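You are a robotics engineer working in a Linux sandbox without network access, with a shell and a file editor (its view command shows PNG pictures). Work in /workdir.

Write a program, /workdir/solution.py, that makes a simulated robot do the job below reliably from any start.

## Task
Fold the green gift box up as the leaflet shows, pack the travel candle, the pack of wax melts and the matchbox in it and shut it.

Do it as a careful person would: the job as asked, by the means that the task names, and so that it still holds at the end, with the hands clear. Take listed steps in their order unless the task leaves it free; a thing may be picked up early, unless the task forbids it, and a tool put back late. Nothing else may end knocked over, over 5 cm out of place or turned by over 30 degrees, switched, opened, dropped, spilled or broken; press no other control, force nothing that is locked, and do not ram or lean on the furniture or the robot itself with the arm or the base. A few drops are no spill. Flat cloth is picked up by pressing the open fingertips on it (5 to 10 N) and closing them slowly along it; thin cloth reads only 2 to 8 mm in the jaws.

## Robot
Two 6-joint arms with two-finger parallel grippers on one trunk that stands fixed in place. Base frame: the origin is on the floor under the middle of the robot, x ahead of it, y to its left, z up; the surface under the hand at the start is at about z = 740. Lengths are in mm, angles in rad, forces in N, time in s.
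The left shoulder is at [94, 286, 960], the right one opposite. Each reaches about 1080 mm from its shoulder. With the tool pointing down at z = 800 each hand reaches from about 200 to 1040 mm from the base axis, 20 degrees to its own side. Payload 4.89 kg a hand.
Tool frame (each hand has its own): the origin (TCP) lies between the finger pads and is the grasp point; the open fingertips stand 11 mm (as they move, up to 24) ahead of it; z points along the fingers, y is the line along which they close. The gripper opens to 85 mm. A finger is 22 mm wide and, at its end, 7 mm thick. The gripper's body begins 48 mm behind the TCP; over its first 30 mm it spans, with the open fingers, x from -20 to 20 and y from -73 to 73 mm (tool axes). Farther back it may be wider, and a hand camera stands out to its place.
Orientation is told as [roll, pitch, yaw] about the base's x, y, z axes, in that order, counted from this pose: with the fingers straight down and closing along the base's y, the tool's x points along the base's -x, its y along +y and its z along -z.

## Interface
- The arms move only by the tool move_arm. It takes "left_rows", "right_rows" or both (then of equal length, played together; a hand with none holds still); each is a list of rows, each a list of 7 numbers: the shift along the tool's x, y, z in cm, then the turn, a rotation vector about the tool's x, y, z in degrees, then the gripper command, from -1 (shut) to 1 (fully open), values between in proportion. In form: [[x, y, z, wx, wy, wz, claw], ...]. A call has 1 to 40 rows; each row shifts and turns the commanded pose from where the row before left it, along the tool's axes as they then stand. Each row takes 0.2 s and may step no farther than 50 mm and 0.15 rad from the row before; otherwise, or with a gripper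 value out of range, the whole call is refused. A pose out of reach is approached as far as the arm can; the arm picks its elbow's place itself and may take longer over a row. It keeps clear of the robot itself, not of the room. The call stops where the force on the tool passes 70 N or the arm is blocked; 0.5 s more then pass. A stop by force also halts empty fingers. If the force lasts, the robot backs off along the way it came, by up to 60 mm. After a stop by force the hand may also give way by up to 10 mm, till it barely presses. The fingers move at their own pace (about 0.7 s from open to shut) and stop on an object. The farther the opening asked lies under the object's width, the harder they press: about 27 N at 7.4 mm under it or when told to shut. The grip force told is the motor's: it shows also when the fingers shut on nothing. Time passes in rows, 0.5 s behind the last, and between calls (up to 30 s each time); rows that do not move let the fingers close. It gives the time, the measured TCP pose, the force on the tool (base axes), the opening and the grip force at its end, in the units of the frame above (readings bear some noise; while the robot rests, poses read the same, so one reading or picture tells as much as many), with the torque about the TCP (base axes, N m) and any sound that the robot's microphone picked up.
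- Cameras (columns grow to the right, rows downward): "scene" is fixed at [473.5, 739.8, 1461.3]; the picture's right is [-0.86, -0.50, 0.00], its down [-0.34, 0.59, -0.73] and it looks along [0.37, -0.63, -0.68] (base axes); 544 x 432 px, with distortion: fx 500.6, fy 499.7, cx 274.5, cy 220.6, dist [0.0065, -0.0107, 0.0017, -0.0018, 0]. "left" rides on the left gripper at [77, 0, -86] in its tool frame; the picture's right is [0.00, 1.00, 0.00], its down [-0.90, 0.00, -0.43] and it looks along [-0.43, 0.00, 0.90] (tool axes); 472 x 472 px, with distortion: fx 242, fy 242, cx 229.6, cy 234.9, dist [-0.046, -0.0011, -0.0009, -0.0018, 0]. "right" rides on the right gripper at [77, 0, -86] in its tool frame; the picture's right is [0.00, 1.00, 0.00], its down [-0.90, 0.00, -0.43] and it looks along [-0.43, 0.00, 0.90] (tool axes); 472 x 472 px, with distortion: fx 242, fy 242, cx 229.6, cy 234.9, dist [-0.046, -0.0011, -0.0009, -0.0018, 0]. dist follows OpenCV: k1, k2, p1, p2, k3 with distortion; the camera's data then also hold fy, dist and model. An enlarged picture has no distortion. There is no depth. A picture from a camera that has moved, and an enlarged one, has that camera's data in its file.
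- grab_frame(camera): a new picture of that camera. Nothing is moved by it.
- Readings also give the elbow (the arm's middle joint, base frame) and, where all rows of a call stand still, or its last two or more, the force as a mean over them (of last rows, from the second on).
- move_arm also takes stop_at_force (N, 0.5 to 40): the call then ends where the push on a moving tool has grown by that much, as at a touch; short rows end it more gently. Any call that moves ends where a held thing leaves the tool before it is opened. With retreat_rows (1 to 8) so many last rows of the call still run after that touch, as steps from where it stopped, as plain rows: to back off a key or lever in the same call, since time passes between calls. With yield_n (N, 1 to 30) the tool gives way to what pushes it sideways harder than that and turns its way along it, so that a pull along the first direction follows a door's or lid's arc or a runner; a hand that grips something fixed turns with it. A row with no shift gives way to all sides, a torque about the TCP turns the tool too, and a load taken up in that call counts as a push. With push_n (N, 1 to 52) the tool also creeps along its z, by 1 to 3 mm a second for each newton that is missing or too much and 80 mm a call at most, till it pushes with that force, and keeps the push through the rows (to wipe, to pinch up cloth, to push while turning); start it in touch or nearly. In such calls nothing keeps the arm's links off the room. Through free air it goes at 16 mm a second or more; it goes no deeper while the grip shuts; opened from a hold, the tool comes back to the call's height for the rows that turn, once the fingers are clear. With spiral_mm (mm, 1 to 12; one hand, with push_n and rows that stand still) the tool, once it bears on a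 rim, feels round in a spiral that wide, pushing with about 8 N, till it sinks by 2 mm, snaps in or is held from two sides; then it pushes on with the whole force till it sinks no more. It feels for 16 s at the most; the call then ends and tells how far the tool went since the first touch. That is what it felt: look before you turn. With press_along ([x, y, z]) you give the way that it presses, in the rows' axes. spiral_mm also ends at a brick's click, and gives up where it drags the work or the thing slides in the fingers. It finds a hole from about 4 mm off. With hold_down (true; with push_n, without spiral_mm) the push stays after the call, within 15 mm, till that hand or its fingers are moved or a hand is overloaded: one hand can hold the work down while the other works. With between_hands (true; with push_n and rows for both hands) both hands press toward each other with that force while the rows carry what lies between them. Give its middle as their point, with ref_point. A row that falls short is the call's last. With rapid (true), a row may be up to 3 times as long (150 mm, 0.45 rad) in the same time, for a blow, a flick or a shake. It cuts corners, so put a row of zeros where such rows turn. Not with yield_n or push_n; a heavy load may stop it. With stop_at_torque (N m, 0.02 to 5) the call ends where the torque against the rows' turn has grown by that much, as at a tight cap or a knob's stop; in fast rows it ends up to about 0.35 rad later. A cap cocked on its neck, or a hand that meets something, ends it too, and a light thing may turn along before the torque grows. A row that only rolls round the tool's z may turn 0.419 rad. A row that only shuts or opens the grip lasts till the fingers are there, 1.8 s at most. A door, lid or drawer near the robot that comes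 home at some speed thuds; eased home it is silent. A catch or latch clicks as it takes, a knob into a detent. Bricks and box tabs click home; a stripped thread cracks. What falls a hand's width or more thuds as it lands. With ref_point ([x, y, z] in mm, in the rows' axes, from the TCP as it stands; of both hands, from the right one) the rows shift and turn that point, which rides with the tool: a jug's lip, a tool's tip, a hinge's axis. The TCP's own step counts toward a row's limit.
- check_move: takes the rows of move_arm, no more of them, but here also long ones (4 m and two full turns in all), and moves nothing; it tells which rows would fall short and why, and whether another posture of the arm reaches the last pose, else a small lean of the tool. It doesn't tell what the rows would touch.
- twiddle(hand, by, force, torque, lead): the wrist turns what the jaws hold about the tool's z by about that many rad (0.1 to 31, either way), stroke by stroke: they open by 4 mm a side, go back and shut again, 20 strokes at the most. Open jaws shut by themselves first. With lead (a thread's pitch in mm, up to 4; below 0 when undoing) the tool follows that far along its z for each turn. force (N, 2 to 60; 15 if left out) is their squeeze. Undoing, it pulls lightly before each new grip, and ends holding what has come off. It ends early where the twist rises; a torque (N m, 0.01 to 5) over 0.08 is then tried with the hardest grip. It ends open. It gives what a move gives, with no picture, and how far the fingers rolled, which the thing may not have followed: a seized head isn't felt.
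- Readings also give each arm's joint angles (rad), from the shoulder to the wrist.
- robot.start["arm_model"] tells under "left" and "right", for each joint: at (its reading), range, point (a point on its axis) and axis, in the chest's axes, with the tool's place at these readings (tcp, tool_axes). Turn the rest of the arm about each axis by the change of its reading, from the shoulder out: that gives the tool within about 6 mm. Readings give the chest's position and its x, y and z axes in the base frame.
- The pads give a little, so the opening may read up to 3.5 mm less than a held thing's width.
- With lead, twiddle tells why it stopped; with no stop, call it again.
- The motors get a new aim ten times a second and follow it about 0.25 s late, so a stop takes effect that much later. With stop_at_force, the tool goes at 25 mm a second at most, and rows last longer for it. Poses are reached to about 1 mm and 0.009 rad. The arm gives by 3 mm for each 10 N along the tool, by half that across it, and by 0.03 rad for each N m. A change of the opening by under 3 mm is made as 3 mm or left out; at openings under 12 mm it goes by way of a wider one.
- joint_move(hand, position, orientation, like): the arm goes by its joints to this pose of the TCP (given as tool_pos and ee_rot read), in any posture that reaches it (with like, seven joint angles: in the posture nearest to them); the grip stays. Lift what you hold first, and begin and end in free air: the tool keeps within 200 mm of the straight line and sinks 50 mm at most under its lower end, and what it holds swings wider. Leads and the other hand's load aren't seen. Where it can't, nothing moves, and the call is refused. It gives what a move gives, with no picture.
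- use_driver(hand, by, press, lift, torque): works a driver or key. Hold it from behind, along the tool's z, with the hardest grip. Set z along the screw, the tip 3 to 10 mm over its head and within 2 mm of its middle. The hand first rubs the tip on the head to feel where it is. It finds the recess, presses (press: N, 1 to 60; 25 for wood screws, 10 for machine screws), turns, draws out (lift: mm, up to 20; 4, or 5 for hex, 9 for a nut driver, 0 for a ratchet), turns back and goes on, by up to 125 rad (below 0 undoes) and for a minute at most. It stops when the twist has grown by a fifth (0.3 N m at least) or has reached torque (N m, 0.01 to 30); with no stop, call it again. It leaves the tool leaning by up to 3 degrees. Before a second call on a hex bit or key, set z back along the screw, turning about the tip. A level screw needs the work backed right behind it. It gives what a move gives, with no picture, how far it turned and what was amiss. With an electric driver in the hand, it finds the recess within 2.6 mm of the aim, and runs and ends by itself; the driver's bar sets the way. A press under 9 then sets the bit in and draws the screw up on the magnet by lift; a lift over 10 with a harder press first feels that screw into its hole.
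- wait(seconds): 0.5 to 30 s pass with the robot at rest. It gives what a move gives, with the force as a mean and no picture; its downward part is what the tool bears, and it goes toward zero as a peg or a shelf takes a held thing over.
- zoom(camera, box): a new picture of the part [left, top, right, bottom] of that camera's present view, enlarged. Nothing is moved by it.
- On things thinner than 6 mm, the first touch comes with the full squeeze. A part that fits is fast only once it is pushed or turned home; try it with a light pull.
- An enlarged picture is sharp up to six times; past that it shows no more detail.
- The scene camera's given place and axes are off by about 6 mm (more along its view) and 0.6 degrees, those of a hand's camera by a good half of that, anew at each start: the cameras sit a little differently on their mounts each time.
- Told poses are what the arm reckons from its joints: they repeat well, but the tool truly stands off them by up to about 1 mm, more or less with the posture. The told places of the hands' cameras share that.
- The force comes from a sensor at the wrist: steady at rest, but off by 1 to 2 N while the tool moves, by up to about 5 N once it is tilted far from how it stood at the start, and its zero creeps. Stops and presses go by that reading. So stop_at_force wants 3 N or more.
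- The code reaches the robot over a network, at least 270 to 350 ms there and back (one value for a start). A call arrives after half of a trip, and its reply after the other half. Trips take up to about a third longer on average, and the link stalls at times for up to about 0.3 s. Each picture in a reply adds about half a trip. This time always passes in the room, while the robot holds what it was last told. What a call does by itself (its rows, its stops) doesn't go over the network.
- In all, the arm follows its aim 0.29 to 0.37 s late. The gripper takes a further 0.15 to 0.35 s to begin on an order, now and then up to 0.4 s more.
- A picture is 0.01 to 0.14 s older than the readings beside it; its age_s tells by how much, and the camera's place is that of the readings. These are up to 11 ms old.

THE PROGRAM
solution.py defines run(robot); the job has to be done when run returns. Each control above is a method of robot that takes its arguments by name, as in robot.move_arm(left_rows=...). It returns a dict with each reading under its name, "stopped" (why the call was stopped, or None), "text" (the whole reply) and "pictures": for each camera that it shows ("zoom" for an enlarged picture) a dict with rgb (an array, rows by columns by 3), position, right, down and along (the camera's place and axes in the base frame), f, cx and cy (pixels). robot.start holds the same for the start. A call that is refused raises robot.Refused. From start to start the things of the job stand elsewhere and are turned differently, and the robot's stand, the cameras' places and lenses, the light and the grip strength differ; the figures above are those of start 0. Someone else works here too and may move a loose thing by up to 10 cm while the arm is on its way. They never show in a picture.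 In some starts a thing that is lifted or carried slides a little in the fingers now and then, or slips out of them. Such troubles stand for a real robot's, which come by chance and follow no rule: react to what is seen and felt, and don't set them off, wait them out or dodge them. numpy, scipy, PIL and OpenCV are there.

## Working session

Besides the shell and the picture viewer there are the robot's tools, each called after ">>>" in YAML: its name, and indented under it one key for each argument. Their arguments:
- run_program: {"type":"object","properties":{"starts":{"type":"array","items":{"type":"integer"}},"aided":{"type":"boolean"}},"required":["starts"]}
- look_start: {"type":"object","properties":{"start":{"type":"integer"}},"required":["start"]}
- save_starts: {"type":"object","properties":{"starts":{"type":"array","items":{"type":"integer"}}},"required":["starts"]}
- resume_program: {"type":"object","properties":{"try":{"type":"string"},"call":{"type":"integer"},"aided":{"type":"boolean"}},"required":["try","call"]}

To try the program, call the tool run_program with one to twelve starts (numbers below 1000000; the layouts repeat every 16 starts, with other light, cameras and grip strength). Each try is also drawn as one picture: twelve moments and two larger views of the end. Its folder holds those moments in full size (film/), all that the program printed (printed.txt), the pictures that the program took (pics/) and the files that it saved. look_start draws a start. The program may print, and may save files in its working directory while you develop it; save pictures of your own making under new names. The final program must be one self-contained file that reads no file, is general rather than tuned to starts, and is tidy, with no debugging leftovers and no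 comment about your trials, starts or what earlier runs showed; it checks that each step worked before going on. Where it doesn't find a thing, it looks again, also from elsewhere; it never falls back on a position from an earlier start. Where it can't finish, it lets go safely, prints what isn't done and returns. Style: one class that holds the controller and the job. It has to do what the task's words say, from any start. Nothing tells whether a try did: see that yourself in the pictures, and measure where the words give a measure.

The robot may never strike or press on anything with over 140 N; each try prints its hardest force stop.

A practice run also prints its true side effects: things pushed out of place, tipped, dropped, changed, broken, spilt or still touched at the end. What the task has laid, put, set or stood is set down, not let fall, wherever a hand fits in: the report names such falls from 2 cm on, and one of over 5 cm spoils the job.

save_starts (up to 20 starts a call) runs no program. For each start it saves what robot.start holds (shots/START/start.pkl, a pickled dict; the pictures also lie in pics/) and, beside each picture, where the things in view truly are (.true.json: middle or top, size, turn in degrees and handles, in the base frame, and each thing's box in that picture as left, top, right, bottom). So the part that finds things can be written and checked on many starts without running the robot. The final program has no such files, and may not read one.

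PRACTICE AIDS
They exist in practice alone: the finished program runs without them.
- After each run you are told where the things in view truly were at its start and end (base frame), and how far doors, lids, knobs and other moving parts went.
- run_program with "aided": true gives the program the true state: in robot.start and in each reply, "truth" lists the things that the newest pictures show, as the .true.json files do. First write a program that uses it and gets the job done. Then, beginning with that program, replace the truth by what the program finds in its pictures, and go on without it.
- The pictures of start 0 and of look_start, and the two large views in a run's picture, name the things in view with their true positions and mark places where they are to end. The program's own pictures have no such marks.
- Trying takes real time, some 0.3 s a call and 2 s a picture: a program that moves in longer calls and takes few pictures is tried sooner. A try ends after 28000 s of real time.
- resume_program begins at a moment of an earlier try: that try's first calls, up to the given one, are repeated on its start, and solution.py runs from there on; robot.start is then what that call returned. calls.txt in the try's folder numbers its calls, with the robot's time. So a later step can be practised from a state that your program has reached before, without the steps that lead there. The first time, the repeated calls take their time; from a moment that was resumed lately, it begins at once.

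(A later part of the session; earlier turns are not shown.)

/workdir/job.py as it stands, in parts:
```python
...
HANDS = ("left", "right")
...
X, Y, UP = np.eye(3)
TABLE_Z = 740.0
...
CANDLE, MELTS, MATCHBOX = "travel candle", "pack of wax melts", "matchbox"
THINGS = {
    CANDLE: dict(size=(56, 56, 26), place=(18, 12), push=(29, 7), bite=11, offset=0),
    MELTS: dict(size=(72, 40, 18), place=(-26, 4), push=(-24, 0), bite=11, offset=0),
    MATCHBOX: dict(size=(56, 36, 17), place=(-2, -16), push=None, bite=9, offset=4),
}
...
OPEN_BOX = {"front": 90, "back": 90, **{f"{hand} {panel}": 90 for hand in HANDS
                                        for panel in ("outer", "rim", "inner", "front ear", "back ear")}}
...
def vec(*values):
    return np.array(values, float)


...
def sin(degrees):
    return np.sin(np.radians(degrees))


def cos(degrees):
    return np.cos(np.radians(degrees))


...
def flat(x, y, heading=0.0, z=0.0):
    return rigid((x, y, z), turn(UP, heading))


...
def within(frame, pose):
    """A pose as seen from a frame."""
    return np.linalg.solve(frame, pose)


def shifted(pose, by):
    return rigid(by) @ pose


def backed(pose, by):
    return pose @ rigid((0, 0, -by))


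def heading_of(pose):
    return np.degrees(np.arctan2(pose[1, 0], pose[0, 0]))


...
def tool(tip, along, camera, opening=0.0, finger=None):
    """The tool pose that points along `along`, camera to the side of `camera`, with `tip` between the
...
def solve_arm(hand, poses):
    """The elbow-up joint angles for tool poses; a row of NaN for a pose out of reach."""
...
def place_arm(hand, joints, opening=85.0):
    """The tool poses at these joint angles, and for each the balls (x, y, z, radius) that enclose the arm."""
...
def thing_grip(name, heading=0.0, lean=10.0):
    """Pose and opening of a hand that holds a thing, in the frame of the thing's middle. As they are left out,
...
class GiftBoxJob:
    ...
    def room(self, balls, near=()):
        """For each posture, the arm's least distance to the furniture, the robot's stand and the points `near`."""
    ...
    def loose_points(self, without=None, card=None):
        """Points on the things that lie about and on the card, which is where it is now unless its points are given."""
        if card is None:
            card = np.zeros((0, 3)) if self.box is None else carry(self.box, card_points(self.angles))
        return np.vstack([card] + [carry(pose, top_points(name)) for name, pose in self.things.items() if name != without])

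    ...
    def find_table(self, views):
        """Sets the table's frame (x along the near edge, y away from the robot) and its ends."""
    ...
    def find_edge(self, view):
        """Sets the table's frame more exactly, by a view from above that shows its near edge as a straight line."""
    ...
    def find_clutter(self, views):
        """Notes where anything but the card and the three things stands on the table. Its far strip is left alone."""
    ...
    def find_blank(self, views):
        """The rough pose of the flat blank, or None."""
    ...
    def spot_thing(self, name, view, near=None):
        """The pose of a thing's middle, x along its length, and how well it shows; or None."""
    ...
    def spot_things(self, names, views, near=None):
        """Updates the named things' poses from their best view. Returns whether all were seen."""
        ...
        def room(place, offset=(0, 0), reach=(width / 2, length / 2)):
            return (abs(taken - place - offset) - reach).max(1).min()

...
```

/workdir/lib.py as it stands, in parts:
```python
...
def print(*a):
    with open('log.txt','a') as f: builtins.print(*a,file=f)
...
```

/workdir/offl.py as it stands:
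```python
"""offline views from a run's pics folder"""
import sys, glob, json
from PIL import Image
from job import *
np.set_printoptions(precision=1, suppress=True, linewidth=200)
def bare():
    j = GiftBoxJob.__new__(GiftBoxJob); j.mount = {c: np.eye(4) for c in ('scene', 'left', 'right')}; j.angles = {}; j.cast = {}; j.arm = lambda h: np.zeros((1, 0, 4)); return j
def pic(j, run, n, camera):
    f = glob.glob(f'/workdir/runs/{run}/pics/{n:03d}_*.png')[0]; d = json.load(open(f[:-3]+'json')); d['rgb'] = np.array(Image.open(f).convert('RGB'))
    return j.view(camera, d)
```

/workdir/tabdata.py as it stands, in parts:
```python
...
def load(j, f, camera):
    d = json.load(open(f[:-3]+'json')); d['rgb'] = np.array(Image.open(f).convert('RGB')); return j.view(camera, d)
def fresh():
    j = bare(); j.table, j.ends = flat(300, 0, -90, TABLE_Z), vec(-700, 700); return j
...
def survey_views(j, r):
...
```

```bash
cd /workdir; cat parts/f_things.py | sed -n 58,330p; tail -45 runs/084_start723/calls.txt | tr '\n' ';'; ls runs/084_start723/pics | grep png | tr '\n' ' '
```

```text
    # ------------------------------------------------------------------ handling the things

    def clear_ground(self):
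        """Moves the things that lie in the way of the folding, or that the open box would put out of reach."""
        self.spot_things(THINGS, [self.view("scene")])
        ground, box = self.needed_ground(), self.places["packing"]
        for name in THINGS:
            pose = self.things[name]
            if ground.query(pose[:2, 3])[0] < 55 or not self.in_reach(name, pose, HANDS, moving_grips(name), box):
                self.put_aside(name, ground, box, 1.5)

    def packers(self, box):
        return [hand for hand in HANDS if hand == self.closer or self.ease(box, [{hand: path} for path in packing_paths()]) > 3]

    def in_reach(self, name, pose, hands, grips, box):
        """Whether the thing can be taken at and about this pose while the box stands open at the pose `box`."""
        card = carry(box, card_points(OPEN_BOX))
        return all(self.fitting_grips(name, shifted(pose, 12 * way), hands, grips, card) for way in (0 * X, X, Y, -Y, -X))

    def fitting_grips(self, name, pose, hands, grips, card=None):
        """Cost, hand, grip and opening of the ways to take the thing at this pose, the cheapest first."""
        near, found = self.loose_points(name, card), []
        for hand, (grip, width) in itertools.product(hands, grips):
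            at = pose @ grip
            joints = solve_arm(hand, [at, shifted(at, 35 * UP), backed(at, 115)])
            if not np.isnan(joints).any() and joints[:, 2].min() > 0.3 and np.ptp(joints[:, 5]) < 2:
                balls = place_arm(hand, joints, min(85, width + 20))[1]
                if self.room(balls, near).min() > 0:
                    cost = 12 * abs(at[2, 2] + 1) + (width > 60) + abs(joints[0] - self.joints(hand)) @ LEVERS / 1500
                    found.append((cost, hand, grip, width))
        return sorted(found, key=lambda way: way[0])

    def seek_thing(self, name, hand):
        """Looks for a thing: by the hand's camera as it stands, then from higher up, then from all round."""
        before = self.things[name]
        return (self.spot_things([name], [self.close_up(hand, before[:3, 3], 130)], before)
                or self.spot_things([name], [self.look(hand, before[:3, 3], 230, UP, 380)], before)
                or any(self.spot_things([name], [view, self.view("scene")]) for view in self.roam()))

    def find_thing(self, name, hand):
        if not self.seek_thing(name, hand):
            raise RuntimeError(f"the {name} is not to be seen")

    def take(self, name, hand, grip, width):
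        """Picks a thing up, unless it turns out to lie elsewhere. Returns whether it is held."""
        before = self.things[name]
        self.travel(hand, backed(before @ grip, 115), min(85, width + 20))
        above = self.aim[hand]
        self.find_thing(name, hand)
        at = self.things[name] @ grip
        if gap(at, before @ grip) > 25 or np.linalg.norm(turn_between(at, above)) > 0.3 or not reachable(hand, [at, backed(at, 45)]):
            return False
        if gap(above, self.aim[hand]) > 1:
            self.travel(hand, above)
        self.go(hand, backed(at, 45), backed(at, 28))
        if self.go(hand, at, step=5, stop_at_force=7):
            self.set_jaw(hand, width - 3.5)
            if self.carries(hand) and self.now[hand + "_opening"] < width + 3:
                self.load[hand] = name
                self.busy.add(hand)
                if self.go(hand, shifted(at, 35 * UP), step=12):
                    return True
        self.let_go(hand, min(85, width + 20))
        return False

    def carries(self, hand):
        return self.now[hand + "_grasp_force"] > 3 or self.now[hand + "_opening"] > self.jaw[hand] + 2

    def let_go(self, hand, opening):
        self.load[hand] = None
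        self.withdraw(hand, 25, 30, opening)

    def set_down(self, hand, pose):
        """Lowers the load till it stands, at this pose of the hand or above it. Returns whether it was still held."""
        if self.go(hand, shifted(pose, 9 * UP), step=3.5, stop_at_force=5):
            touched = not self.go(hand, shifted(pose, -2 * UP), step=1.5, stop_at_force=3)
            if touched and self.aim[hand][2, 3] < pose[2, 3]:
                self.go(hand, pose)
        return self.carries(hand)

    def put_aside(self, name, ground, box, detour):
        """Moves a thing to a near free spot off `ground`. A spot from which it cannot be packed into the box at the
        pose `box` costs `detour` more."""
        packers, height = self.packers(box), THINGS[name]["size"][2]
        spots = grid(np.arange(self.ends[0] + 80, self.ends[1] - 80, 25), np.arange(70, 500, 25), height / 2).reshape(-1, 3)
        spots = carry(self.table, spots[self.clutter.query(spots[:, :2])[0] > 110])
        spots = spots[ground.query(spots[:, :2])[0] > 80]

        def choose():
            free, now = spots, self.things[name]
            for other, pose in self.things.items():
                free = free[np.linalg.norm(free - pose[:3, 3], axis=1) > (50 if other == name else 115)]
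            ways = self.fitting_grips(name, now, set(HANDS) - self.busy, moving_grips(name))[:10]
            moves = [(way[0] + np.linalg.norm(spot - now[:3, 3]) / 150 + abs(change) / 200, spot, change, *way[1:])
                     for way in ways for spot in free for change in (0, 35, -35, 75, -75)]
            best = np.inf,
            for cost, spot, change, hand, *grip in sorted(moves, key=lambda move: move[0]):
                if cost >= best[0]:
                    break
                goal = rigid(spot, now[:3, :3] @ turn(UP, change))
                if reachable(hand, goal @ grip[0]) and self.fitting_grips(name, goal, [hand], [grip]):
                    if not self.in_reach(name, goal, packers, packing_grips(name), box):
                        cost += detour if self.in_reach(name, goal, [hand], [grip], box) else detour + 4
                    best = min(best, (cost, goal, hand, *grip), key=lambda move: move[0])
            if len(best) == 1:
                raise RuntimeError(f"the {name} cannot be moved to a free spot")
            return best[1:]

        for _ in range(7):
            goal, hand, grip, width = choose()
            if self.take(name, hand, grip, width):
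                arrived = self.travel(hand, shifted(goal @ grip, 35 * UP)) and self.set_down(hand, goal @ grip)
                self.note_place(name, hand, grip)
                self.let_go(hand, min(85, width + 20))
                if arrived:
                    return
                self.find_thing(name, hand)
        raise RuntimeError(f"the {name} cannot be picked up")

    def pack_things(self):
        for name in THINGS:
            self.snags = 0
            for _ in range(10):
                if self.pack(name):
                    self.packed.append(name)
                    break
            else:
                raise RuntimeError(f"the {name} does not get into the box")

    def pack(self, name):
        """Tries to put a thing into the box. Returns whether it lies there."""
        thing = THINGS[name]
        ways = self.fitting_grips(name, self.things[name], self.packers(self.box), packing_grips(name))
        if not ways:
            self.put_aside(name, cKDTree(carry(self.box, card_points(self.angles) * 1.6)[:, :2]), self.box, 20)
            return False
        _, hand, grip, width = ways[0]
        if not self.take(name, hand, grip, width):
            return False
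        place = self.free_place(name)
        path = moved(self.box, packing_path(name, place))
        push = moved(self.box, pushing_path(name)) if thing["push"] and place == (*thing["place"], 0) else []
        held = self.travel(hand, path[0], then=path + push) and self.go(hand, path[1], step=15) and self.set_down(hand, path[-1])
        if held and (self.aim[hand] - path[-1])[2, 3] > 14 + 8 * (self.snags > 2):
            # It has met a wall or another thing. It goes back to where it lay, to be gripped anew.
            self.snags += 1
            lay = self.things[name] @ grip
            if self.go(hand, path[1], path[0], step=15) and self.travel(hand, shifted(lay, 35 * UP)):
                self.set_down(hand, lay)
        self.note_place(name, hand, grip)
        self.load[hand] = None
        self.set_jaw(hand, width + (7 if push else 4))
        if push and gap(self.aim[hand], path[-1]) < 15 and self.go(hand, push[0], step=3, stop_at_force=4):
            self.go(hand, *push[1:], step=6, twist=0.08)
            self.go(hand, shifted(self.aim[hand], -5 * np.sign(thing["push"][0]) * self.box[:3, 0]))
        self.withdraw(hand, 85)
        return self.check_packed(name, hand)

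    def check_packed(self, name, hand):
        """Returns whether the thing is in the box, and sees to it that it leaves room for the rest."""
        for nudges_left in (2, 1, 0):
            views = self.locate_box((hand, (0, -0.3, 1)), creases=("lid",))
            self.spot_things(self.packed, views, self.box)
            if not self.spot_things([name], views, self.box) and not self.seek_thing(name, hand):
                if self.spot_tumbled(name, views[0]):
                    return True
                raise RuntimeError(f"the {name} is not to be seen")
            if (abs(within(self.box, self.things[name])[:2, 3]) > (HALF_X - 12, HALF_Y - 6)).any():
                return False
            if not (nudges_left and self.nudge(name, hand)):
                return True

    def nudge(self, name, hand):
        """Moves a thing that lies in the way of the next one or of the lid's flaps. The smooth tin slides under a
        light press; the others are pushed from the side if the fingers fit in there. Returns whether it was tried."""
        thing, lying = THINGS[name], within(self.box, self.things[name])
        at, outline = lying[:2, 3], carry(lying, top_points(name))[:, :2]
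        extent = abs(outline - at).max(0)
        goal = np.clip(np.add(thing["place"], thing["push"]) if thing["push"] else at, extent - (73, 43), (73, 50) - extent)
        shift, side, y = goal - at, np.sign(goal - at)[0], np.clip(at[1], -20, 14)
        if abs(shift[0]) < 8 and (name != CANDLE or abs(shift[1]) < 25):
            return False
        if name == CANDLE:
            path = nudging_path((at[0], y), CARD + thing["size"][2] + 7, shift)
        else:
            beside = vec(side * (np.min(side * outline[abs(outline[:, 1] - y) < 12, 0], initial=HALF_X) - 18), y)
            if abs(beside[0]) > 55 or (abs(self.packed_points() - beside) < (15, 13)).all(1).any():
                return False
            path = nudging_path(beside, 8, (shift[0] + 5 * side, 0))
        path = moved(self.box, path)
        self.travel(hand, path[0], 0, then=path)
        self.go(hand, path[1], step=15)
        clear = self.go(hand, path[2], step=4, stop_at_force=4)
        if clear and name == CANDLE:
            self.press(hand, 4)
            self.press(hand, 4, shifted(path[3], (self.aim[hand] - path[3])[2, 3] * UP), step=5)
        elif clear:
            self.go(hand, path[3], step=4, stop_at_force=6)
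            self.go(hand, shifted(self.aim[hand], -6 * side * self.box[:3, 0]))
        self.withdraw(hand, 85)
        return clear

    def packed_points(self):
        points = [carry(within(self.box, self.things[name]), top_points(name))[:, :2] for name in self.packed]
        return np.vstack(points + [(0, 4 * HALF_Y)])

    def free_place(self, name):
        """Where the thing and the fingers beside it have room among the packed things; else on the last of them."""
        (length, width, _), planned, taken = THINGS[name]["size"], THINGS[name]["place"], self.packed_points()

        def room(place, offset=(0, 0), reach=(width / 2, length / 2)):
            return (abs(taken - place - offset) - reach).max(1).min()

        def finger_room(place, thickness):
            return room(place, (0, -THINGS[name]["offset"]), (width / 2 + thickness, 12))

        def merit(place):
            return min(3.5, room(place)) + min(2, finger_room(place, 9)) / 1.5 - np.hypot(*np.subtract(place, planned)) / 30

        best = max(itertools.product(range(-28, 29), range(length // 2 - 44, 49 - length // 2, 2)), key=merit)
        if not self.packed or room(best) > 1 and self.snags < 2:
            # A finger thickens above its tip. In a narrow gap it stays a little higher, or it would wedge a neighbour aside.
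            return *best, 7 * (finger_room(best, 15) < 0)
        beneath = self.packed[-1]
        return *np.clip(within(self.box, self.things[beneath])[:2, 3], (-46, -6), (46, 12)), THINGS[beneath]["size"][2]

    def note_place(self, name, hand, grip):
        """A thing that is let go or lost lies about under the hand."""
        pose = self.pose(hand) @ np.linalg.inv(grip)
        self.things[name] = flat(*pose[:2, 3], heading_of(pose), self.things[name][2, 3])

218 637.5 s zoom;219 641.4 s move_arm;220 642.7 s move_arm;221 644.9 s move_arm;222 646.3 s move_arm;223 650.1 s move_arm;224 651.3 s move_arm;225 652.6 s move_arm;226 654.8 s move_arm;227 656.2 s move_arm;228 659.5 s move_arm;229 663.7 s move_arm;230 664.1 s zoom;231 664.6 s zoom;232 668.9 s move_arm;233 669.3 s zoom;234 671.5 s move_arm;235 673.7 s move_arm;236 675.9 s move_arm;237 677.5 s move_arm;238 683.7 s move_arm;239 685.3 s move_arm;240 689.5 s move_arm;241 692.4 s move_arm;242 693.6 s move_arm;243 695.6 s move_arm;244 696.8 s move_arm;245 699.7 s move_arm;246 700.9 s move_arm;247 702.5 s move_arm;248 706.0 s move_arm;249 706.4 s zoom;250 707.0 s zoom;251 712.5 s move_arm;252 712.9 s zoom;253 721.0 s move_arm;254 721.3 s zoom;255 723.3 s move_arm;256 725.6 s move_arm;257 727.6 s move_arm;258 729.6 s move_arm;259 731.0 s move_arm;260 734.0 s move_arm;261 734.4 s zoom;262 738.4 s move_arm;000_left.png 000_right.png 000_scene.png 002_zoom.png 005_zoom.png 006_scene.png 008_zoom.png 009_scene.png 018_zoom.png 019_zoom.png 030_zoom.png 031_zoom.png 041_zoom.png 042_zoom.png 053_zoom.png 054_zoom.png 063_zoom.png 064_zoom.png 074_zoom.png 075_zoom.png 078_zoom.png 080_zoom.png 083_zoom.png 087_zoom.png 089_zoom.png 093_zoom.png 094_zoom.png 100_zoom.png 101_zoom.png 112_zoom.png 113_zoom.png 130_zoom.png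 133_zoom.png 134_zoom.png 158_zoom.png 159_zoom.png 179_zoom.png 180_zoom.png 188_zoom.png 189_zoom.png 199_zoom.png 200_zoom.png 231_zoom.png 232_zoom.png 259_zoom.png 260_zoom.png 273_zoom.png 274_zoom.png 276_zoom.png 293_zoom.png 294_zoom.png 296_zoom.png 298_zoom.png 306_zoom.png 
```

View /workdir/runs/084_start723/film.png

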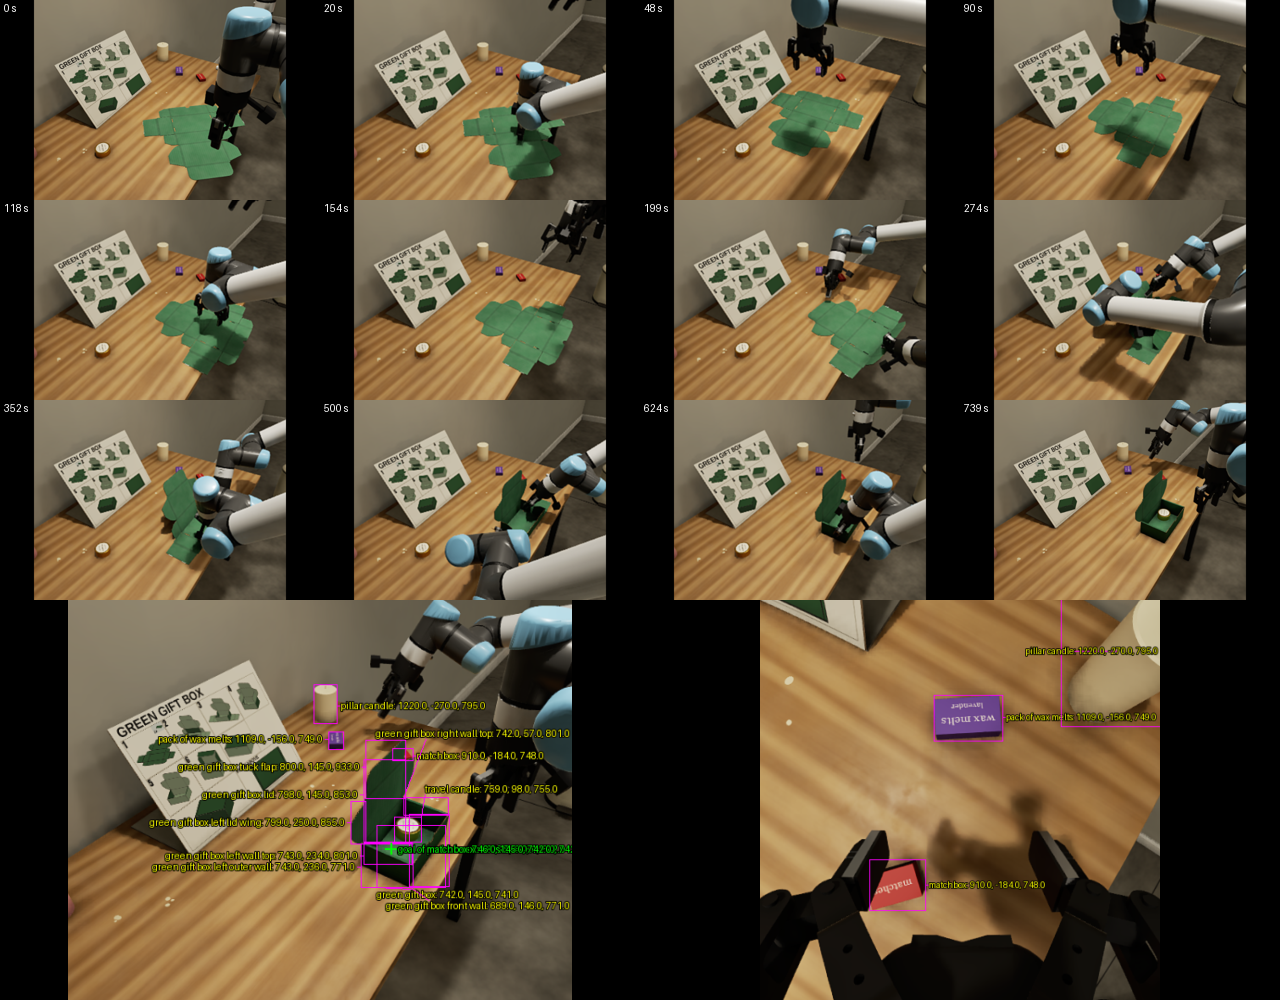

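```bash
cd /workdir; python3 pick.py 084_start723 294 296 298 306; python3 - <<'EOF'
from offl import *
import pickle
j=bare(); j.table=pickle.load(open('/tmp/tab_ref.pkl','rb'))[3]; j.ends=vec(-600,600); j.things={}
for n,c in ((5,'right'),(9,'scene'),(296,'right'),(298,'right'),(306,'right')):
    v=pic(j,'084_start723',n,c); r=j.spot_thing(MELTS,v,flat(1047,-182)); print(n,v['position'],v['along'],None if r is None else (r[0][:3,3],heading_of(r[0])))
EOF
grep -n "def moving_grips" -B25 -A45 parts/b_paths.py; grep -n "def room" -A32 parts/c_move.py;  grep -n "def loose_points" -A16 parts/c_move.py
```

```text
5 [650.9, -72.4, 1214.0] [0.7298, -0.1701, -0.6621] (array([1042.9, -173.1,  749. ]), np.float64(120.96375465393066))
9 [486.3, 815.3, 1418.7] [0.4272, -0.6584, -0.6197] (array([1021.7, -200.9,  749. ]), np.float64(120.25644111633301))
296 [883.4, -284.2, 910.9] [0.6632, 0.3969, -0.6345] (array([1042.3, -180.3,  749. ]), np.float64(121.75948143005371))
298 [1018.5, -197.5, 974.2] [0.0373, 0.0208, -0.9991] (array([1051.6, -182.7,  749. ]), np.float64(121.60750007629396))
306 [1019.6, -199.0, 974.5] [0.0351, 0.027, -0.999] (array([1113.5, -157.6,  749. ]), np.float64(124.69515609741211))
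101-    """The fingertips rest on a side wall's rim, over the inner wall."""
102-    side = SIDE[hand]
103-    return tool((side * (HALF_X - 3.2), -16, 62.5), (0, sin(8), -cos(8)), side * X)
104-
105-
106-def rim_hold(hand):
107-    """The fingertips rest on a side wall's outer edge and lean out, which leaves the lid room to pass."""
108-    side = SIDE[hand]
109-    return tool((side * (HALF_X + 6.2), -12, 59.2), (-side * sin(25), 0, -cos(25)), side * X)
110-
111-
112-def thing_grip(name, heading=0.0, lean=10.0):
113-    """Pose and opening of a hand that holds a thing, in the frame of the thing's middle. As they are left out,
114-    `heading` and `lean` give the grip for packing."""
115-    thing = THINGS[name]
116-    length, width, height = thing["size"]
117-    across = length if heading % 180 else width
118-    tip = (thing["offset"] * (across == width), 0, max(height - thing["bite"], 3 + 11 * abs(sin(lean))) - height / 2)
119-    return flat(0, 0, heading) @ tool(tip, (-sin(lean), 0, -cos(lean)), X, across), across
120-
121-
122-def thing_grips(name, leans, step):
123-    return [thing_grip(name, heading, lean) for lean in leans for heading in range(0, 360, 30 if name == CANDLE else step)]
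124-
125-
126:def moving_grips(name):
127-    return thing_grips(name, (0, 12, -15, 25, -28, -40), 90)
128-
129-
130-def packing_grips(name):
131-    return thing_grips(name, (10,), 180)
132-
133-
134-def packing_path(name, place):
135-    """The thing comes in over the front wall, under the lid's overhang, and down to its place."""
136-    x, y, z = place
137-    pose = flat(x, y, -90, CARD + THINGS[name]["size"][2] / 2) @ thing_grip(name)[0]
138-    return [shifted(pose, by) for by in ((0, -35 - y, 90), (0, -max(0, y), 62), (0, 0, z + 8), (0, 0, z))]
139-
140-
141-def pushing_path(name):
142-    """One open finger pushes the thing aside, while the hand tilts to keep the other clear of the wall."""
143-    thing = THINGS[name]
144-    (x, y), (dx, dy), (_, width, height) = thing["place"], thing["push"], thing["size"]
145-    side, lean = np.sign(dx), turn(X, 10)
146-    return [tool((x - side * (width / 2 + 3.5 * (tilt == 0)) + dx * share, y + dy * share,
147-                  CARD + height - thing["bite"] + 2 * share),
148-                 lean @ (side * sin(tilt) * X - cos(tilt) * UP), lean @ -Y, width + 7, -side * X)
149-            for share, tilt in ((0, 0), (0, 9), (0.25, 16), (0.5, 22), (0.75, 27), (1, 31))]
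150-
151-
152-def nudging_path(spot, height, shift):
153-    """Shut fingertips come in over the front wall, go down to a spot in the box and slide along."""
154-    x, y = spot
155-    tips = (x, -35, 105), (x, min(0, y), 75), (x, y, height), (x + shift[0], y + shift[1], height)
156-    return [tool(tip, (0, sin(10), -cos(10)), -Y) for tip in tips]
157-
158-
159-def packing_paths():
160-    return [np.array(packing_path(name, (*thing["place"], 0)) + (pushing_path(name) if thing["push"] else []))
161-            for name, thing in THINGS.items()]
162-
163-
164-def wing_path(hand):
165-    """The fingertips sweep a wing of the upright lid round, from where it springs back to a right angle."""
166-    side, name, path = SIDE[hand], hand + " wing", []
167-    for angle in range(-28, 153, 15):
168-        lean = np.interp(angle, [0, 60, 120], [0.4, -0.1, -0.7])
169-        path.append(touching(folded(name, {"back": 87, name: angle}), (side * (WING_X + 42), LID_Y + 48),
170-                             (-side * 1.2, -lean, -1), side * X))
171-    return [shifted(path[0], (side * 50, 0, 30))] + path
123:    def room(self, balls, near=()):
124-        """For each posture, the arm's least distance to the furniture, the robot's stand and the points `near`."""
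125-        radius, index = balls[..., 3], np.arange(balls.shape[1])
126-        x, y, z = np.moveaxis(carry(np.linalg.inv(self.table), balls[..., :3]), -1, 0)
127-        inside = np.minimum(x - self.ends[0], self.ends[1] - x)
128-        ahead, aside, high = np.moveaxis(balls[..., :3], -1, 0)
129-        off_pedestal = np.hypot(ahead - ARM_BASE[0], abs(aside) - ARM_BASE[1]) - np.interp(high, (870, 920), (112, 95))
130-        apart = [np.linalg.norm(np.maximum(0, [-inside, -y, z]), axis=0) + 25 * (radius < 20),
131-                 np.linalg.norm(np.maximum(0, np.dstack([x - self.ends[0], y, z]) - COUNTER), axis=2),
132-                 np.where(index >= FIRST_WRIST_BALL, np.hypot(*np.maximum(0, [ahead - 175, high - 798])), np.inf),
133-                 np.where(index >= FIRST_WRIST_BALL - 1, np.hypot(off_pedestal, np.maximum(0, high - 1020)), np.inf),
134-                 np.hypot(ahead - MAST_X, aside) - 20, np.where(index >= FIRST_HAND_BALL, inside + 60, np.inf)]
135-        if self.clutter is not None:
136-            apart.append(np.hypot(self.clutter.query(np.dstack([x, y]))[0], np.maximum(0, z - 290)))
137-        if len(near):
138-            apart.append(cKDTree(near).query(balls[..., :3], distance_upper_bound=200)[0] - 25 * (index < FIRST_HAND_BALL))
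139-        return (np.min(apart, axis=0) - radius).min(1)
140-
141-    def loose_points(self, without=None, card=None):
142-        """Points on the things that lie about and on the card, which is where it is now unless its points are given."""
143-        if card is None:
144-            card = np.zeros((0, 3)) if self.box is None else carry(self.box, card_points(self.angles))
145-        return np.vstack([card] + [carry(pose, top_points(name)) for name, pose in self.things.items() if name != without])
146-
147-    def route(self, hand, goal, opening, beside, margin=22):
148-        """Postures that lead to the goal clear of everything, `beside` being the other arm; or None."""
149-        def ways_out(pose):
150-            inward = unit(ARM_BASE * (1, -SIDE[hand], 0) - pose[:3, 3] * (1, 1, 0))
151-            poses = [shifted(backed(pose, back), up * UP + pull * inward) for back, up, pull in (
152-                (0, 0, 0), (60, 0, 0), (0, 60, 0), (0, 140, 0), (0, 230, 0), (60, 100, 0), (0, 70, 70), (0, 170, 130))]
153-            if self.load[hand]:
154-                poses += [shifted(pose, frame[:3, :3] @ (aside, 0, up)) for aside in (-280, -180, 180, 280)
155-                          for frame, up in ((self.table, 20), (self.table, 55), (self.box, 55))]
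141:    def loose_points(self, without=None, card=None):
142-        """Points on the things that lie about and on the card, which is where it is now unless its points are given."""
143-        if card is None:
144-            card = np.zeros((0, 3)) if self.box is None else carry(self.box, card_points(self.angles))
145-        return np.vstack([card] + [carry(pose, top_points(name)) for name, pose in self.things.items() if name != without])
146-
147-    def route(self, hand, goal, opening, beside, margin=22):
148-        """Postures that lead to the goal clear of everything, `beside` being the other arm; or None."""
149-        def ways_out(pose):
150-            inward = unit(ARM_BASE * (1, -SIDE[hand], 0) - pose[:3, 3] * (1, 1, 0))
151-            poses = [shifted(backed(pose, back), up * UP + pull * inward) for back, up, pull in (
152-                (0, 0, 0), (60, 0, 0), (0, 60, 0), (0, 140, 0), (0, 230, 0), (60, 100, 0), (0, 70, 70), (0, 170, 130))]
153-            if self.load[hand]:
154-                poses += [shifted(pose, frame[:3, :3] @ (aside, 0, up)) for aside in (-280, -180, 180, 280)
155-                          for frame, up in ((self.table, 20), (self.table, 55), (self.box, 55))]
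156-            joints = solve_arm(hand, poses)
157-            return joints[~np.isnan(joints[:, 0])]
```

View /tmp/a.png

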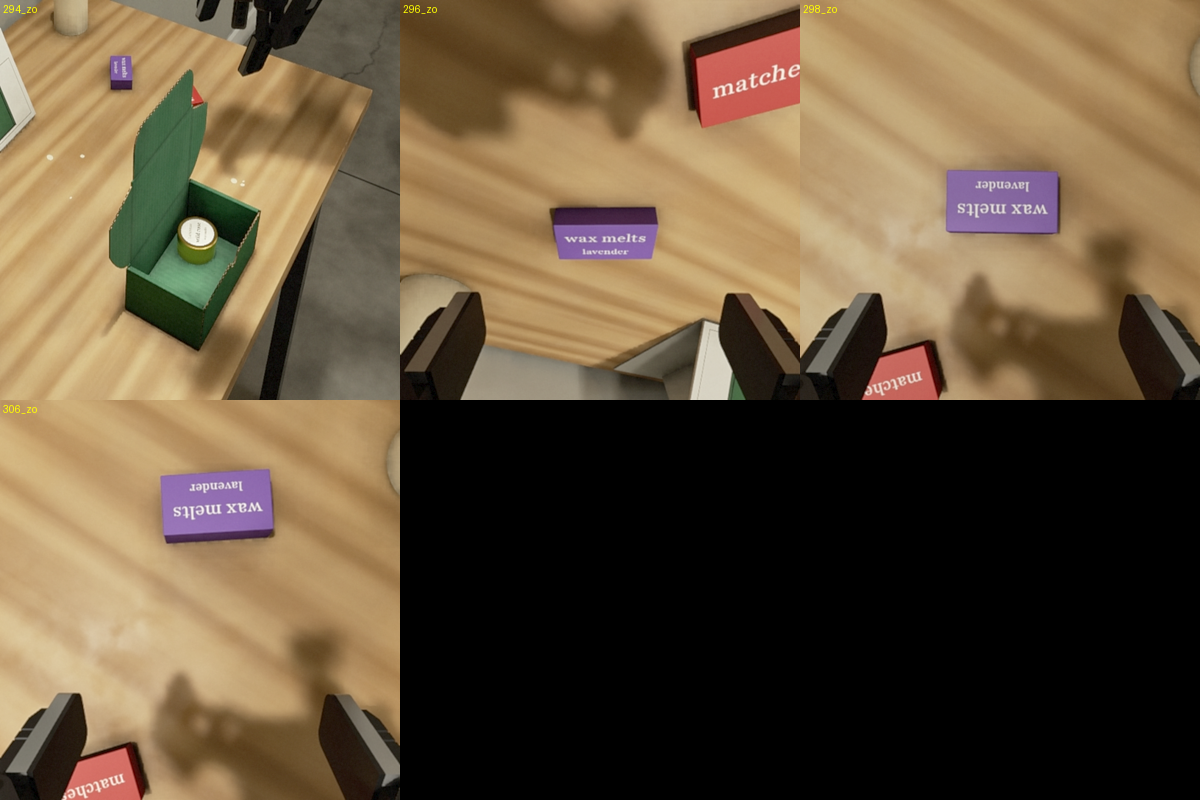

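```bash
cd /workdir; cat > far.py <<'EOF'
from tabdata import *
def surveyed(r):
    j = fresh(); j.things = {}; j.packed = []; j.box = None; j.load = dict.fromkeys(HANDS); j.clutter = None; j.busy=set()
    A,B,e = survey_views(j,r); V=A+B
    j.find_table(V); j.box = j.find_blank(V); j.spot_things(THINGS, V); j.find_clutter(V); j.find_edge(e)
    j.joints = lambda h: np.array([0,0,1.8,1.8,1.57,0]); return j
if __name__=='__main__':
    j=surveyed('084_start723'); j.box=flat(742,145,-90,TABLE_Z); j.angles=dict(OPEN_BOX); del j.things[CANDLE]
    pose=flat(1113,-157,124.7,749); near=j.loose_points(MELTS)
    print('clutter distance',j.clutter.query(within(j.table,pose)[:2,3]))
    for hand in HANDS:
      for lean in (0,12,-15,25,-28,40,-40,-50,50):
        for h in range(0,360,90):
            g,w=thing_grip(MELTS,h,lean); at=pose@g
            J=solve_arm(hand,[at,shifted(at,35*UP),backed(at,115)])
            if not np.isnan(J).all():
                b=place_arm(hand,np.nan_to_num(J),min(85,w+20))[1]; c=j.clutter; r=j.room(b,near); j.clutter=None; r0=j.room(b,near); j.clutter=c
                print(hand,lean,h,w,'elbow',J[:,2].round(2).tolist(),'room',r,r0)
    im=np.zeros((700,1300,3),'u1')
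    for p in j.clutter.data: cv2.circle(im,(int(p[0]+650+j.ends.mean()*-1),int(650-p[1])),3,(255,255,255),-1)
    for n,T in (('m',pose),('x',j.things[MATCHBOX]),('p',flat(1220,-270))):
        p=within(j.table,T)[:2,3]; cv2.circle(im,(int(p[0]+650-j.ends.mean()),int(650-p[1])),35,(0,0,255),2)
    cv2.imwrite('/tmp/a.png',im[::2,::2])
EOF
python3 far.py
```

```text
clutter distance (69.11427861274778, 1086)
right 40 90 72 elbow [nan, nan, 0.66] room [116.  116.   98.4] [116.  116.  111.2]
right -40 270 72 elbow [nan, nan, 0.66] room [116.  116.   98.4] [116.  116.  111.2]
right -50 270 72 elbow [nan, nan, 0.86] room [116.  116.   90.7] [116.  116.   90.7]
right 50 90 72 elbow [nan, nan, 0.86] room [116.  116.   75.5] [116.  116.   75.5]
```

View /tmp/a.png

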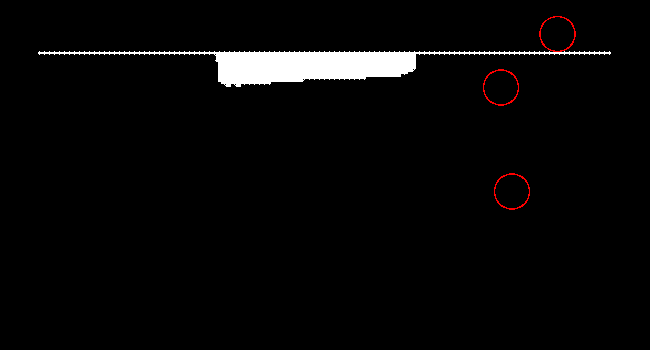

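```bash
cd /workdir; python3 - <<'EOF'
from offl import *
for lean in (0,25,40,50,60,70):
    row=[]
    for az in (-60,-45,-30,-15,0,15,30,45):
        rs=np.arange(850,1150,2.); best=0
        along=vec(sin(lean)*cos(az),sin(lean)*sin(az),-cos(lean))
        for cam in (1,-1):
            P=[tool((60+r,-420,759),along,cam*vec(cos(az),sin(az),0)+.3*cam*UP) for r in rs]
            J=solve_arm('right',P); ok=J[:,2]>0.2
            if ok.any(): best=max(best,rs[ok].max())
        row.append(int(best))
    print(lean,row)
for L in range(16):
    tr={}
    for c in ('scene','left','right'):
        for t in json.load(open(f'shots/{L}/pics/000_{c}.true.json'))['things']: tr[t['name']]=t
    print(L,[int(min(np.hypot(tr[n]['centre'][0]-60,tr[n]['centre'][1]-y) for y in (420,-420))) if n in tr else None for n in THINGS],end=' | ')
EOF
echo; sed -n 40,122p parts/c_move.py
```

```text
0 [920, 920, 920, 920, 920, 920, 920, 920]
25 [970, 992, 1010, 1020, 1026, 1022, 1012, 994]
40 [988, 1018, 1044, 1060, 1068, 1064, 1050, 1026]
50 [990, 1026, 1056, 1076, 1084, 1080, 1064, 1038]
60 [984, 1022, 1054, 1078, 1088, 1084, 1066, 1040]
70 [964, 1004, 1042, 1070, 1082, 1074, 1052, 1026]
0 [872, 817, 921] | 1 [915, 905, 925] | 2 [868, 777, 876] | 3 [933, 1015, 882] | 4 [622, 954, 721] | 5 [851, 744, 687] | 6 [926, 1027, 926] | 7 [684, 952, 696] | 8 [984, 782, 697] | 9 [864, 836, 918] | 10 [856, 742, 598] | 11 [783, 703, 923] | 12 [877, 868, 821] | 13 [861, 508, 414] | 14 [984, 620, 508] | 15 [638, 895, 749] | 
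        for entry in path:
            goal, width = entry if isinstance(entry, tuple) else (entry, opening)
            goal = pose if goal is None else goal
            need = max(gap(pose, goal) / step, np.linalg.norm(turn_between(pose, goal)) / twist)
            count = max(1, int(np.ceil(need - 1e-6)))
            goals += [(blend(pose, goal, k / count), opening + (width - opening) * k / count) for k in range(1, count + 1)]
            pose, opening = goal, width
        if hand not in self.yielding:
            self.make_way(OTHER[hand], swept(hand, [pose for pose, _ in goals[::-2]]))
        for first in range(0, len(goals), 40):
            stopped, row = self.send(hand, goals[first:first + 40], options)
            if not stopped:
                continue
            rest = goals[first + row - 1:]
            if "would meet" in stopped:
                # The robot keeps clear of itself. An idle arm in the way moves farther off; else the move ends here.
                idle_arm = "other arm" in stopped and hand not in self.yielding
                if idle_arm and self.make_way(OTHER[hand], swept(hand, poses_of(rest)), np.inf):
                    return self.go(hand, *rest, step=step * 1.05, twist=twist * 1.05, **options)
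                break
            if "left the tool" in stopped and self.load[hand]:
                print(f"The {self.load[hand]} has slipped from the {hand} hand.")
                return False
            if "left the tool" in stopped:
                # Card that only slides off the pads stops the move, too.
                return self.go(hand, *rest, step=step * 1.05, twist=twist * 1.05, **options)
            if "stop_at_force" in options:
                return False
            # A jolt, as of tabs that snap home, is over at once; so the hand feels its way on.
            if "force" in stopped and not options and self.go(hand, *rest, step=step * 1.05, twist=twist * 1.05, stop_at_force=15):
                return True
            raise RuntimeError(f"the {hand} hand was {stopped}")
        return True

    def send(self, hand, goals, options):
        """Plays up to 40 rows and keeps track of the commanded pose. Returns why and in which row it stopped."""
        poses = [self.aim[hand]] + [pose for pose, _ in goals]
        rows = [[*map(float, within(a, b)[:3, 3] / 10), *map(float, np.degrees(turn_between(a, b))),
                 float(np.clip(opening / 42.5 - 1, -1, 1))] for a, (b, opening) in zip(poses, goals)]
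        self.take_reply(self.robot.move_arm(**{hand + "_rows": rows}, **options))
        barred = re.search(r"row \d+: the arm would meet[^;]*", self.now["text"])
        stopped, at, row = self.now["stopped"] or (barred and barred.group()), self.pose(hand), len(goals)
        self.aim[hand] = poses[-1]
        if stopped:
            named = re.search(r"row (\d+)", stopped)
            row = min(int(named.group(1)), row) if named else 1
            a, line = poses[row - 1], poses[row][:3, 3] - poses[row - 1][:3, 3]
            on_line = "row's line" in stopped and line @ line > 0.01
            self.aim[hand] = shifted(a, line * ((at - a)[:3, 3] @ line) / (line @ line)) if on_line else at
        elif hand + " hand out of reach" in self.now["text"]:
            self.aim[hand] = at
        elif "push_n" in options:
            self.aim[hand] = rigid(at[:3, 3] - 5 * UP, poses[-1][:3, :3])
        self.jaw[hand] = goals[row - 1][1]
        return stopped, row

    def take_reply(self, reply):
        self.now = reply
        self.clicks += sum(sounds.count("click") for sounds in re.findall(r"heard:(.*)", reply["text"]))

    def settle(self, hand):
        """In free air, the commanded pose is the measured one."""
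        at = self.pose(hand)
        self.aim[hand] = blend(self.aim[hand], at, 1.0 if gap(at, self.aim[hand]) > 1.6 else 0.3)

    def set_jaw(self, hand, opening):
        self.go(hand, (None, opening), None, None)

    def withdraw(self, hand, by=55.0, up=0.0, opening=None):
        if opening is not None:
            self.set_jaw(hand, opening)
        self.go(hand, shifted(backed(self.aim[hand], by), up * UP))
        self.settle(hand)
        self.busy.discard(hand)

    def press(self, hand, newtons, *path, **options):
        """Presses down on what lies under the fingertips, along a path if one is given."""
        down = self.aim[hand][:3, :3].T @ -UP
        return self.go(hand, *(path or [None] * 5), push_n=newtons, press_along=down.tolist(), **options)

    def wait(self, seconds):
        self.take_reply(self.robot.wait(seconds=seconds))
```

```bash
cd /workdir; sed -n 1,81p parts/g_fold.py; sed -n 147,275p parts/c_move.py; cat dev_solution.py | head -40
```

```text
    # ------------------------------------------------------------------ folding

    def steer(self, hand, grip, path):
        """A path of the box's frame in the base frame, for a hand that now holds the box as `grip` means it to."""
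        return [self.box @ pose @ within(self.box @ grip, self.aim[hand]) for pose in path]

    def holds(self, hand, low=0.7, high=3.5):
        return low < self.now[hand + "_opening"] < high

    def grip_card(self, hand, grip, opening=30.0, back=55.0, low=0.7, high=3.5):
        """Takes hold of a panel; the shut jaws must read between `low` and `high`."""
        self.travel(hand, backed(self.box @ grip, back), opening, then=[self.box @ grip])
        if self.go(hand, self.box @ grip, step=5, stop_at_force=8):
            self.set_jaw(hand, 0)
            if self.holds(hand, low, high):
                self.busy.add(hand)
                return True
        self.withdraw(hand, back, opening=opening)
        return False

    def hold(self, hand, grip, **options):
        """Takes hold of the standing box, looking for it anew after a miss."""
        for _ in range(3):
            if self.grip_card(hand, grip, **options):
                return
            self.locate_box((hand, (0.5 * SIDE[hand], -0.4, 1)), creases=("lid" if self.packed else "back",))
        raise RuntimeError(f"the {hand} hand does not get hold of the box")

    def pin(self, hand, pose, newtons):
        """Comes down on the card with shut fingertips and keeps it pressed."""
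        self.travel(hand, shifted(self.box @ pose, 30 * UP), 0, then=[self.box @ pose])
        self.go(hand, self.box @ pose)
        self.press(hand, newtons, hold_down=True)
        self.busy.add(hand)

    def drag(self, goal, slack):
        """Slides the blank under two open fingertips, stroke by stroke, till it is within `slack` (x, y, heading) of
        the goal. The fingertips slip a little, so each stroke is made longer by what the last one fell short."""
        middle, gains = flat(0, BALANCE_Y), vec(0.85, 0.85)
        for _ in range(14):
            start = self.box @ middle
            error = within(goal @ middle, start)
            if (abs(vec(*error[:2, 3], heading_of(error))) < slack).all():
                return
            share = min(1, 150 / (gap(start, goal @ middle) + 1), 65 / (abs(heading_of(error)) + 1))
            shift, angle = (goal @ middle - start)[:3, 3] * share / gains[0], -heading_of(error) * share / gains[1]
            for part in (1, 0.5, 0.25):
                stops = [shifted(start @ flat(0, 0, angle * s), shift * s) for s in np.linspace(0, part, 7)]
                hand, path = self.best_stroke(stops)
                if hand:
                    break
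            else:
                raise RuntimeError("the blank is out of reach")
            self.travel(hand, backed(path[0], 40), 85, then=path)
            self.go(hand, path[0])
            self.press(hand, 8)
            self.press(hand, 8, *(shifted(pose, (self.aim[hand] - path[0])[2, 3] * UP) for pose in path[1:]), step=10, twist=0.07)
            self.withdraw(hand, 45)
            self.box = shifted(start @ flat(0, 0, angle * part * gains[1]), shift * part * gains[0]) @ np.linalg.inv(middle)
            self.locate_box((hand, UP))
            asked = part * vec(np.linalg.norm(shift), abs(angle))
            done = vec(gap(start, self.box @ middle), abs(heading_of(within(start, self.box))))
            gains = np.where(asked > (40, 15), np.clip(done / (asked + 1e-6), 0.6, 1), gains)
        raise RuntimeError("the blank cannot be slid to its place")

    def best_stroke(self, stops):
        """The hand and the path that take the blank's middle through these poses. Fingertips that only twist on the
        spot would slip, so they press where the card travels far."""
        twist, strokes = np.linalg.norm(turn_between(stops[0], stops[-1])), []
        for (x, y), heading in itertools.product(((0, 0), (153, -BALANCE_Y), (-153, -BALANCE_Y), (0, 145)), range(0, 360, 20)):
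            path = np.array(stops) @ flat(x, y, heading) @ tool((0, 0, 6), -UP, Y, 85)
            slip = max(0, 180 * twist - gap(path[0], path[-1])) / (180 * twist + 5)
            if min(carry(within(self.table, pose), [(0, 45, 0), (0, -45, 0)])[:, 1].min() for pose in path) > 15:
                strokes += [(abs(solve_arm(hand, path[0])[0] - self.joints(hand)) @ LEVERS + 8000 * slip + 2 * np.hypot(x, y),
                             hand, path) for hand in HANDS if reachable(hand, path)]
        for _, hand, path in sorted(strokes, key=lambda stroke: stroke[0]):
            if self.ease(np.eye(4), [{hand: np.array([backed(path[0], 40), *path])}]) > 10:
                return hand, path
        return None, None

    def route(self, hand, goal, opening, beside, margin=22):
        """Postures that lead to the goal clear of everything, `beside` being the other arm; or None."""
        def ways_out(pose):
            inward = unit(ARM_BASE * (1, -SIDE[hand], 0) - pose[:3, 3] * (1, 1, 0))
            poses = [shifted(backed(pose, back), up * UP + pull * inward) for back, up, pull in (
                (0, 0, 0), (60, 0, 0), (0, 60, 0), (0, 140, 0), (0, 230, 0), (60, 100, 0), (0, 70, 70), (0, 170, 130))]
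            if self.load[hand]:
                poses += [shifted(pose, frame[:3, :3] @ (aside, 0, up)) for aside in (-280, -180, 180, 280)
                          for frame, up in ((self.table, 20), (self.table, 55), (self.box, 55))]
            joints = solve_arm(hand, poses)
            return joints[~np.isnan(joints[:, 0])]

        def postures(corners):
            return np.vstack([corners[:1]] + [np.linspace(a, b, int(abs(b - a) @ LEVERS / 25) + 2)[1:]
                                              for a, b in zip(corners, corners[1:])])

        def effort(corners):
            travelled = (abs(np.diff(corners, axis=0)) @ LEVERS).sum()
            if not self.load[hand]:
                return travelled
            # A load is carried low and over the table.
            _, depth, height = carry(np.linalg.inv(self.table), place_arm(hand, postures(corners)[::3])[0][:, :3, 3]).T
            return travelled + 6 * height.max() + 30 * max(0, 55 - depth.min())

        def is_clear(joints):
            poses, balls = place_arm(hand, joints, max(opening, self.jaw[hand]))
            if self.load[hand]:
                balls = np.hstack([balls, np.c_[poses[:, :3] @ (0, 0, 24, 1), np.full(len(poses), 38)][:, None]])
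            room = self.room(balls, near)
            gone = np.r_[0, np.cumsum(np.linalg.norm(np.diff(balls[:, FIRST_HAND_BALL:, :3], axis=0), axis=2).max(1))]

            def enough(room):
                return (room > np.minimum(margin, np.minimum(room[0] + gone / 5, room[-1] + (gone[-1] - gone) / 5)) - 4).all()
            return enough(room) and (beside is None or enough(room_between(balls, beside)))

        start, end, near = self.joints(hand), solve_arm(hand, goal)[0], self.loose_points(self.load[hand])
        pairs = list(itertools.product([start, *ways_out(self.aim[hand])[1:]], ways_out(goal)))
        random = np.random.default_rng(0)
        detours = [(a, (a + b) / 2 + random.normal(0, 0.35, 6) * (1, 1, 1, 1, 0.6, 0.3), b)
                   for a, b in (pairs[k] for k in random.integers(len(pairs), size=250))]
        for choices in (pairs, [way for way in detours if ((way[1] > JOINT_LOW) & (way[1] < JOINT_HIGH)).all()]):
            for corners in sorted((np.array([start, *via, end]) for via in choices), key=effort):
                if is_clear(postures(corners)):
                    return [postures(leg) for leg in zip(corners, corners[1:]) if abs(leg[1] - leg[0]).max() > 0.01]
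        return None

    def travel(self, hand, goal, opening=None, then=()):
        """Goes to a pose by a clear way. An idle other arm first makes way for this and for the poses `then`."""
        opening = self.jaw[hand] if opening is None else opening
        other, ahead = OTHER[hand], solve_arm(hand, poses_of([goal, *then]))
        if np.isnan(ahead).any():
            raise RuntimeError(f"the {hand} hand cannot reach its work")
        if hand not in self.busy:
            self.settle(hand)
        if other not in self.busy:
            legs = self.route(hand, goal, opening, None) or []
            self.make_way(other, place_arm(hand, np.vstack([ahead] + [leg[::3] for leg in legs]))[1])
        if room_between(place_arm(hand, ahead[0], opening)[1], self.arm(other))[0] < -15:
            raise RuntimeError(f"the {other} arm is in the way")
        legs = self.route(hand, goal, opening, self.arm(other))
        if legs is None and len(then):
            legs = self.route(hand, goal, opening, self.arm(other), 8)
        if legs is None:
            raise RuntimeError(f"the {hand} hand has no clear way")
        return self.follow(hand, legs, goal, opening)

    def follow(self, hand, legs, goal, opening):
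        path, step = [], 30 if self.load[hand] else 45
        for leg in legs:
            poses = place_arm(hand, leg)[0]
            rows = np.cumsum([0] + [max(gap(a, b) / step, np.linalg.norm(turn_between(a, b)) / 0.13)
                                    for a, b in zip(poses, poses[1:])])
            marks = np.interp(np.linspace(0, rows[-1], int(rows[-1] * 1.05) + 2)[1:], rows, np.arange(len(leg)))
            path += [*place_arm(hand, leg[0] + np.outer(marks / (len(leg) - 1), leg[-1] - leg[0]))[0], None]
        path = path[:-2] + [goal, goal]
        path = path[:len(path) // 2] + [(pose, opening) for pose in path[len(path) // 2:]]
        arrived = self.go(hand, *path, step=step, twist=0.13)
        if arrived and gap(self.pose(hand), goal) > 12:
            raise RuntimeError(f"the {hand} hand did not arrive")
        self.settle(hand)
        if arrived and gap(self.aim[hand], goal) > 1.5:
            return self.go(hand, goal)
        return arrived

    def make_way(self, hand, balls, enough=40):
        """Moves an idle arm away from the other arm's coming postures, unless it leaves them enough room.
        Returns whether it has moved."""
        room = np.inf if hand in self.busy or not len(balls) else room_between(self.arm(hand), balls)[0]
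        if room >= enough:
            return False
        spots = itertools.product(np.arange(self.ends[0] + 180, self.ends[1], 70), (-220, -140, -60, 40, 160, 280), (200, 300, 420))
        joints = solve_arm(hand, [tool(spot, -UP, ARM_BASE * (1, -SIDE[hand], 1) - spot) for spot in carry(self.table, list(spots))])
        joints = joints[joints[:, 2] > 0.5]
        rests, arms = place_arm(hand, joints)
        near, beside = self.loose_points(), self.arm(OTHER[hand])
        for margin in (margin for margin in (max(70, room + 30), 45, 25) if margin > room + 5):
            roomy = (k for k in np.argsort(abs(joints - self.joints(hand)) @ LEVERS) if min(
                room_between(arms[[k]], balls), room_between(arms[[k]], beside), self.room(arms[[k]], near) + 30) > margin)
            for k in itertools.islice(roomy, 0, 24, 3):
                legs = self.route(hand, rests[k], self.jaw[hand], beside)
                if legs is not None:
                    self.yielding.add(hand)
                    try:
                        return self.follow(hand, legs, rests[k], self.jaw[hand])
                    finally:
                        self.yielding.clear()
        return False
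import sys; sys.path.insert(0,'/workdir')
from dev import *
def run(robot): Dev(robot, cheat=False).run()
```

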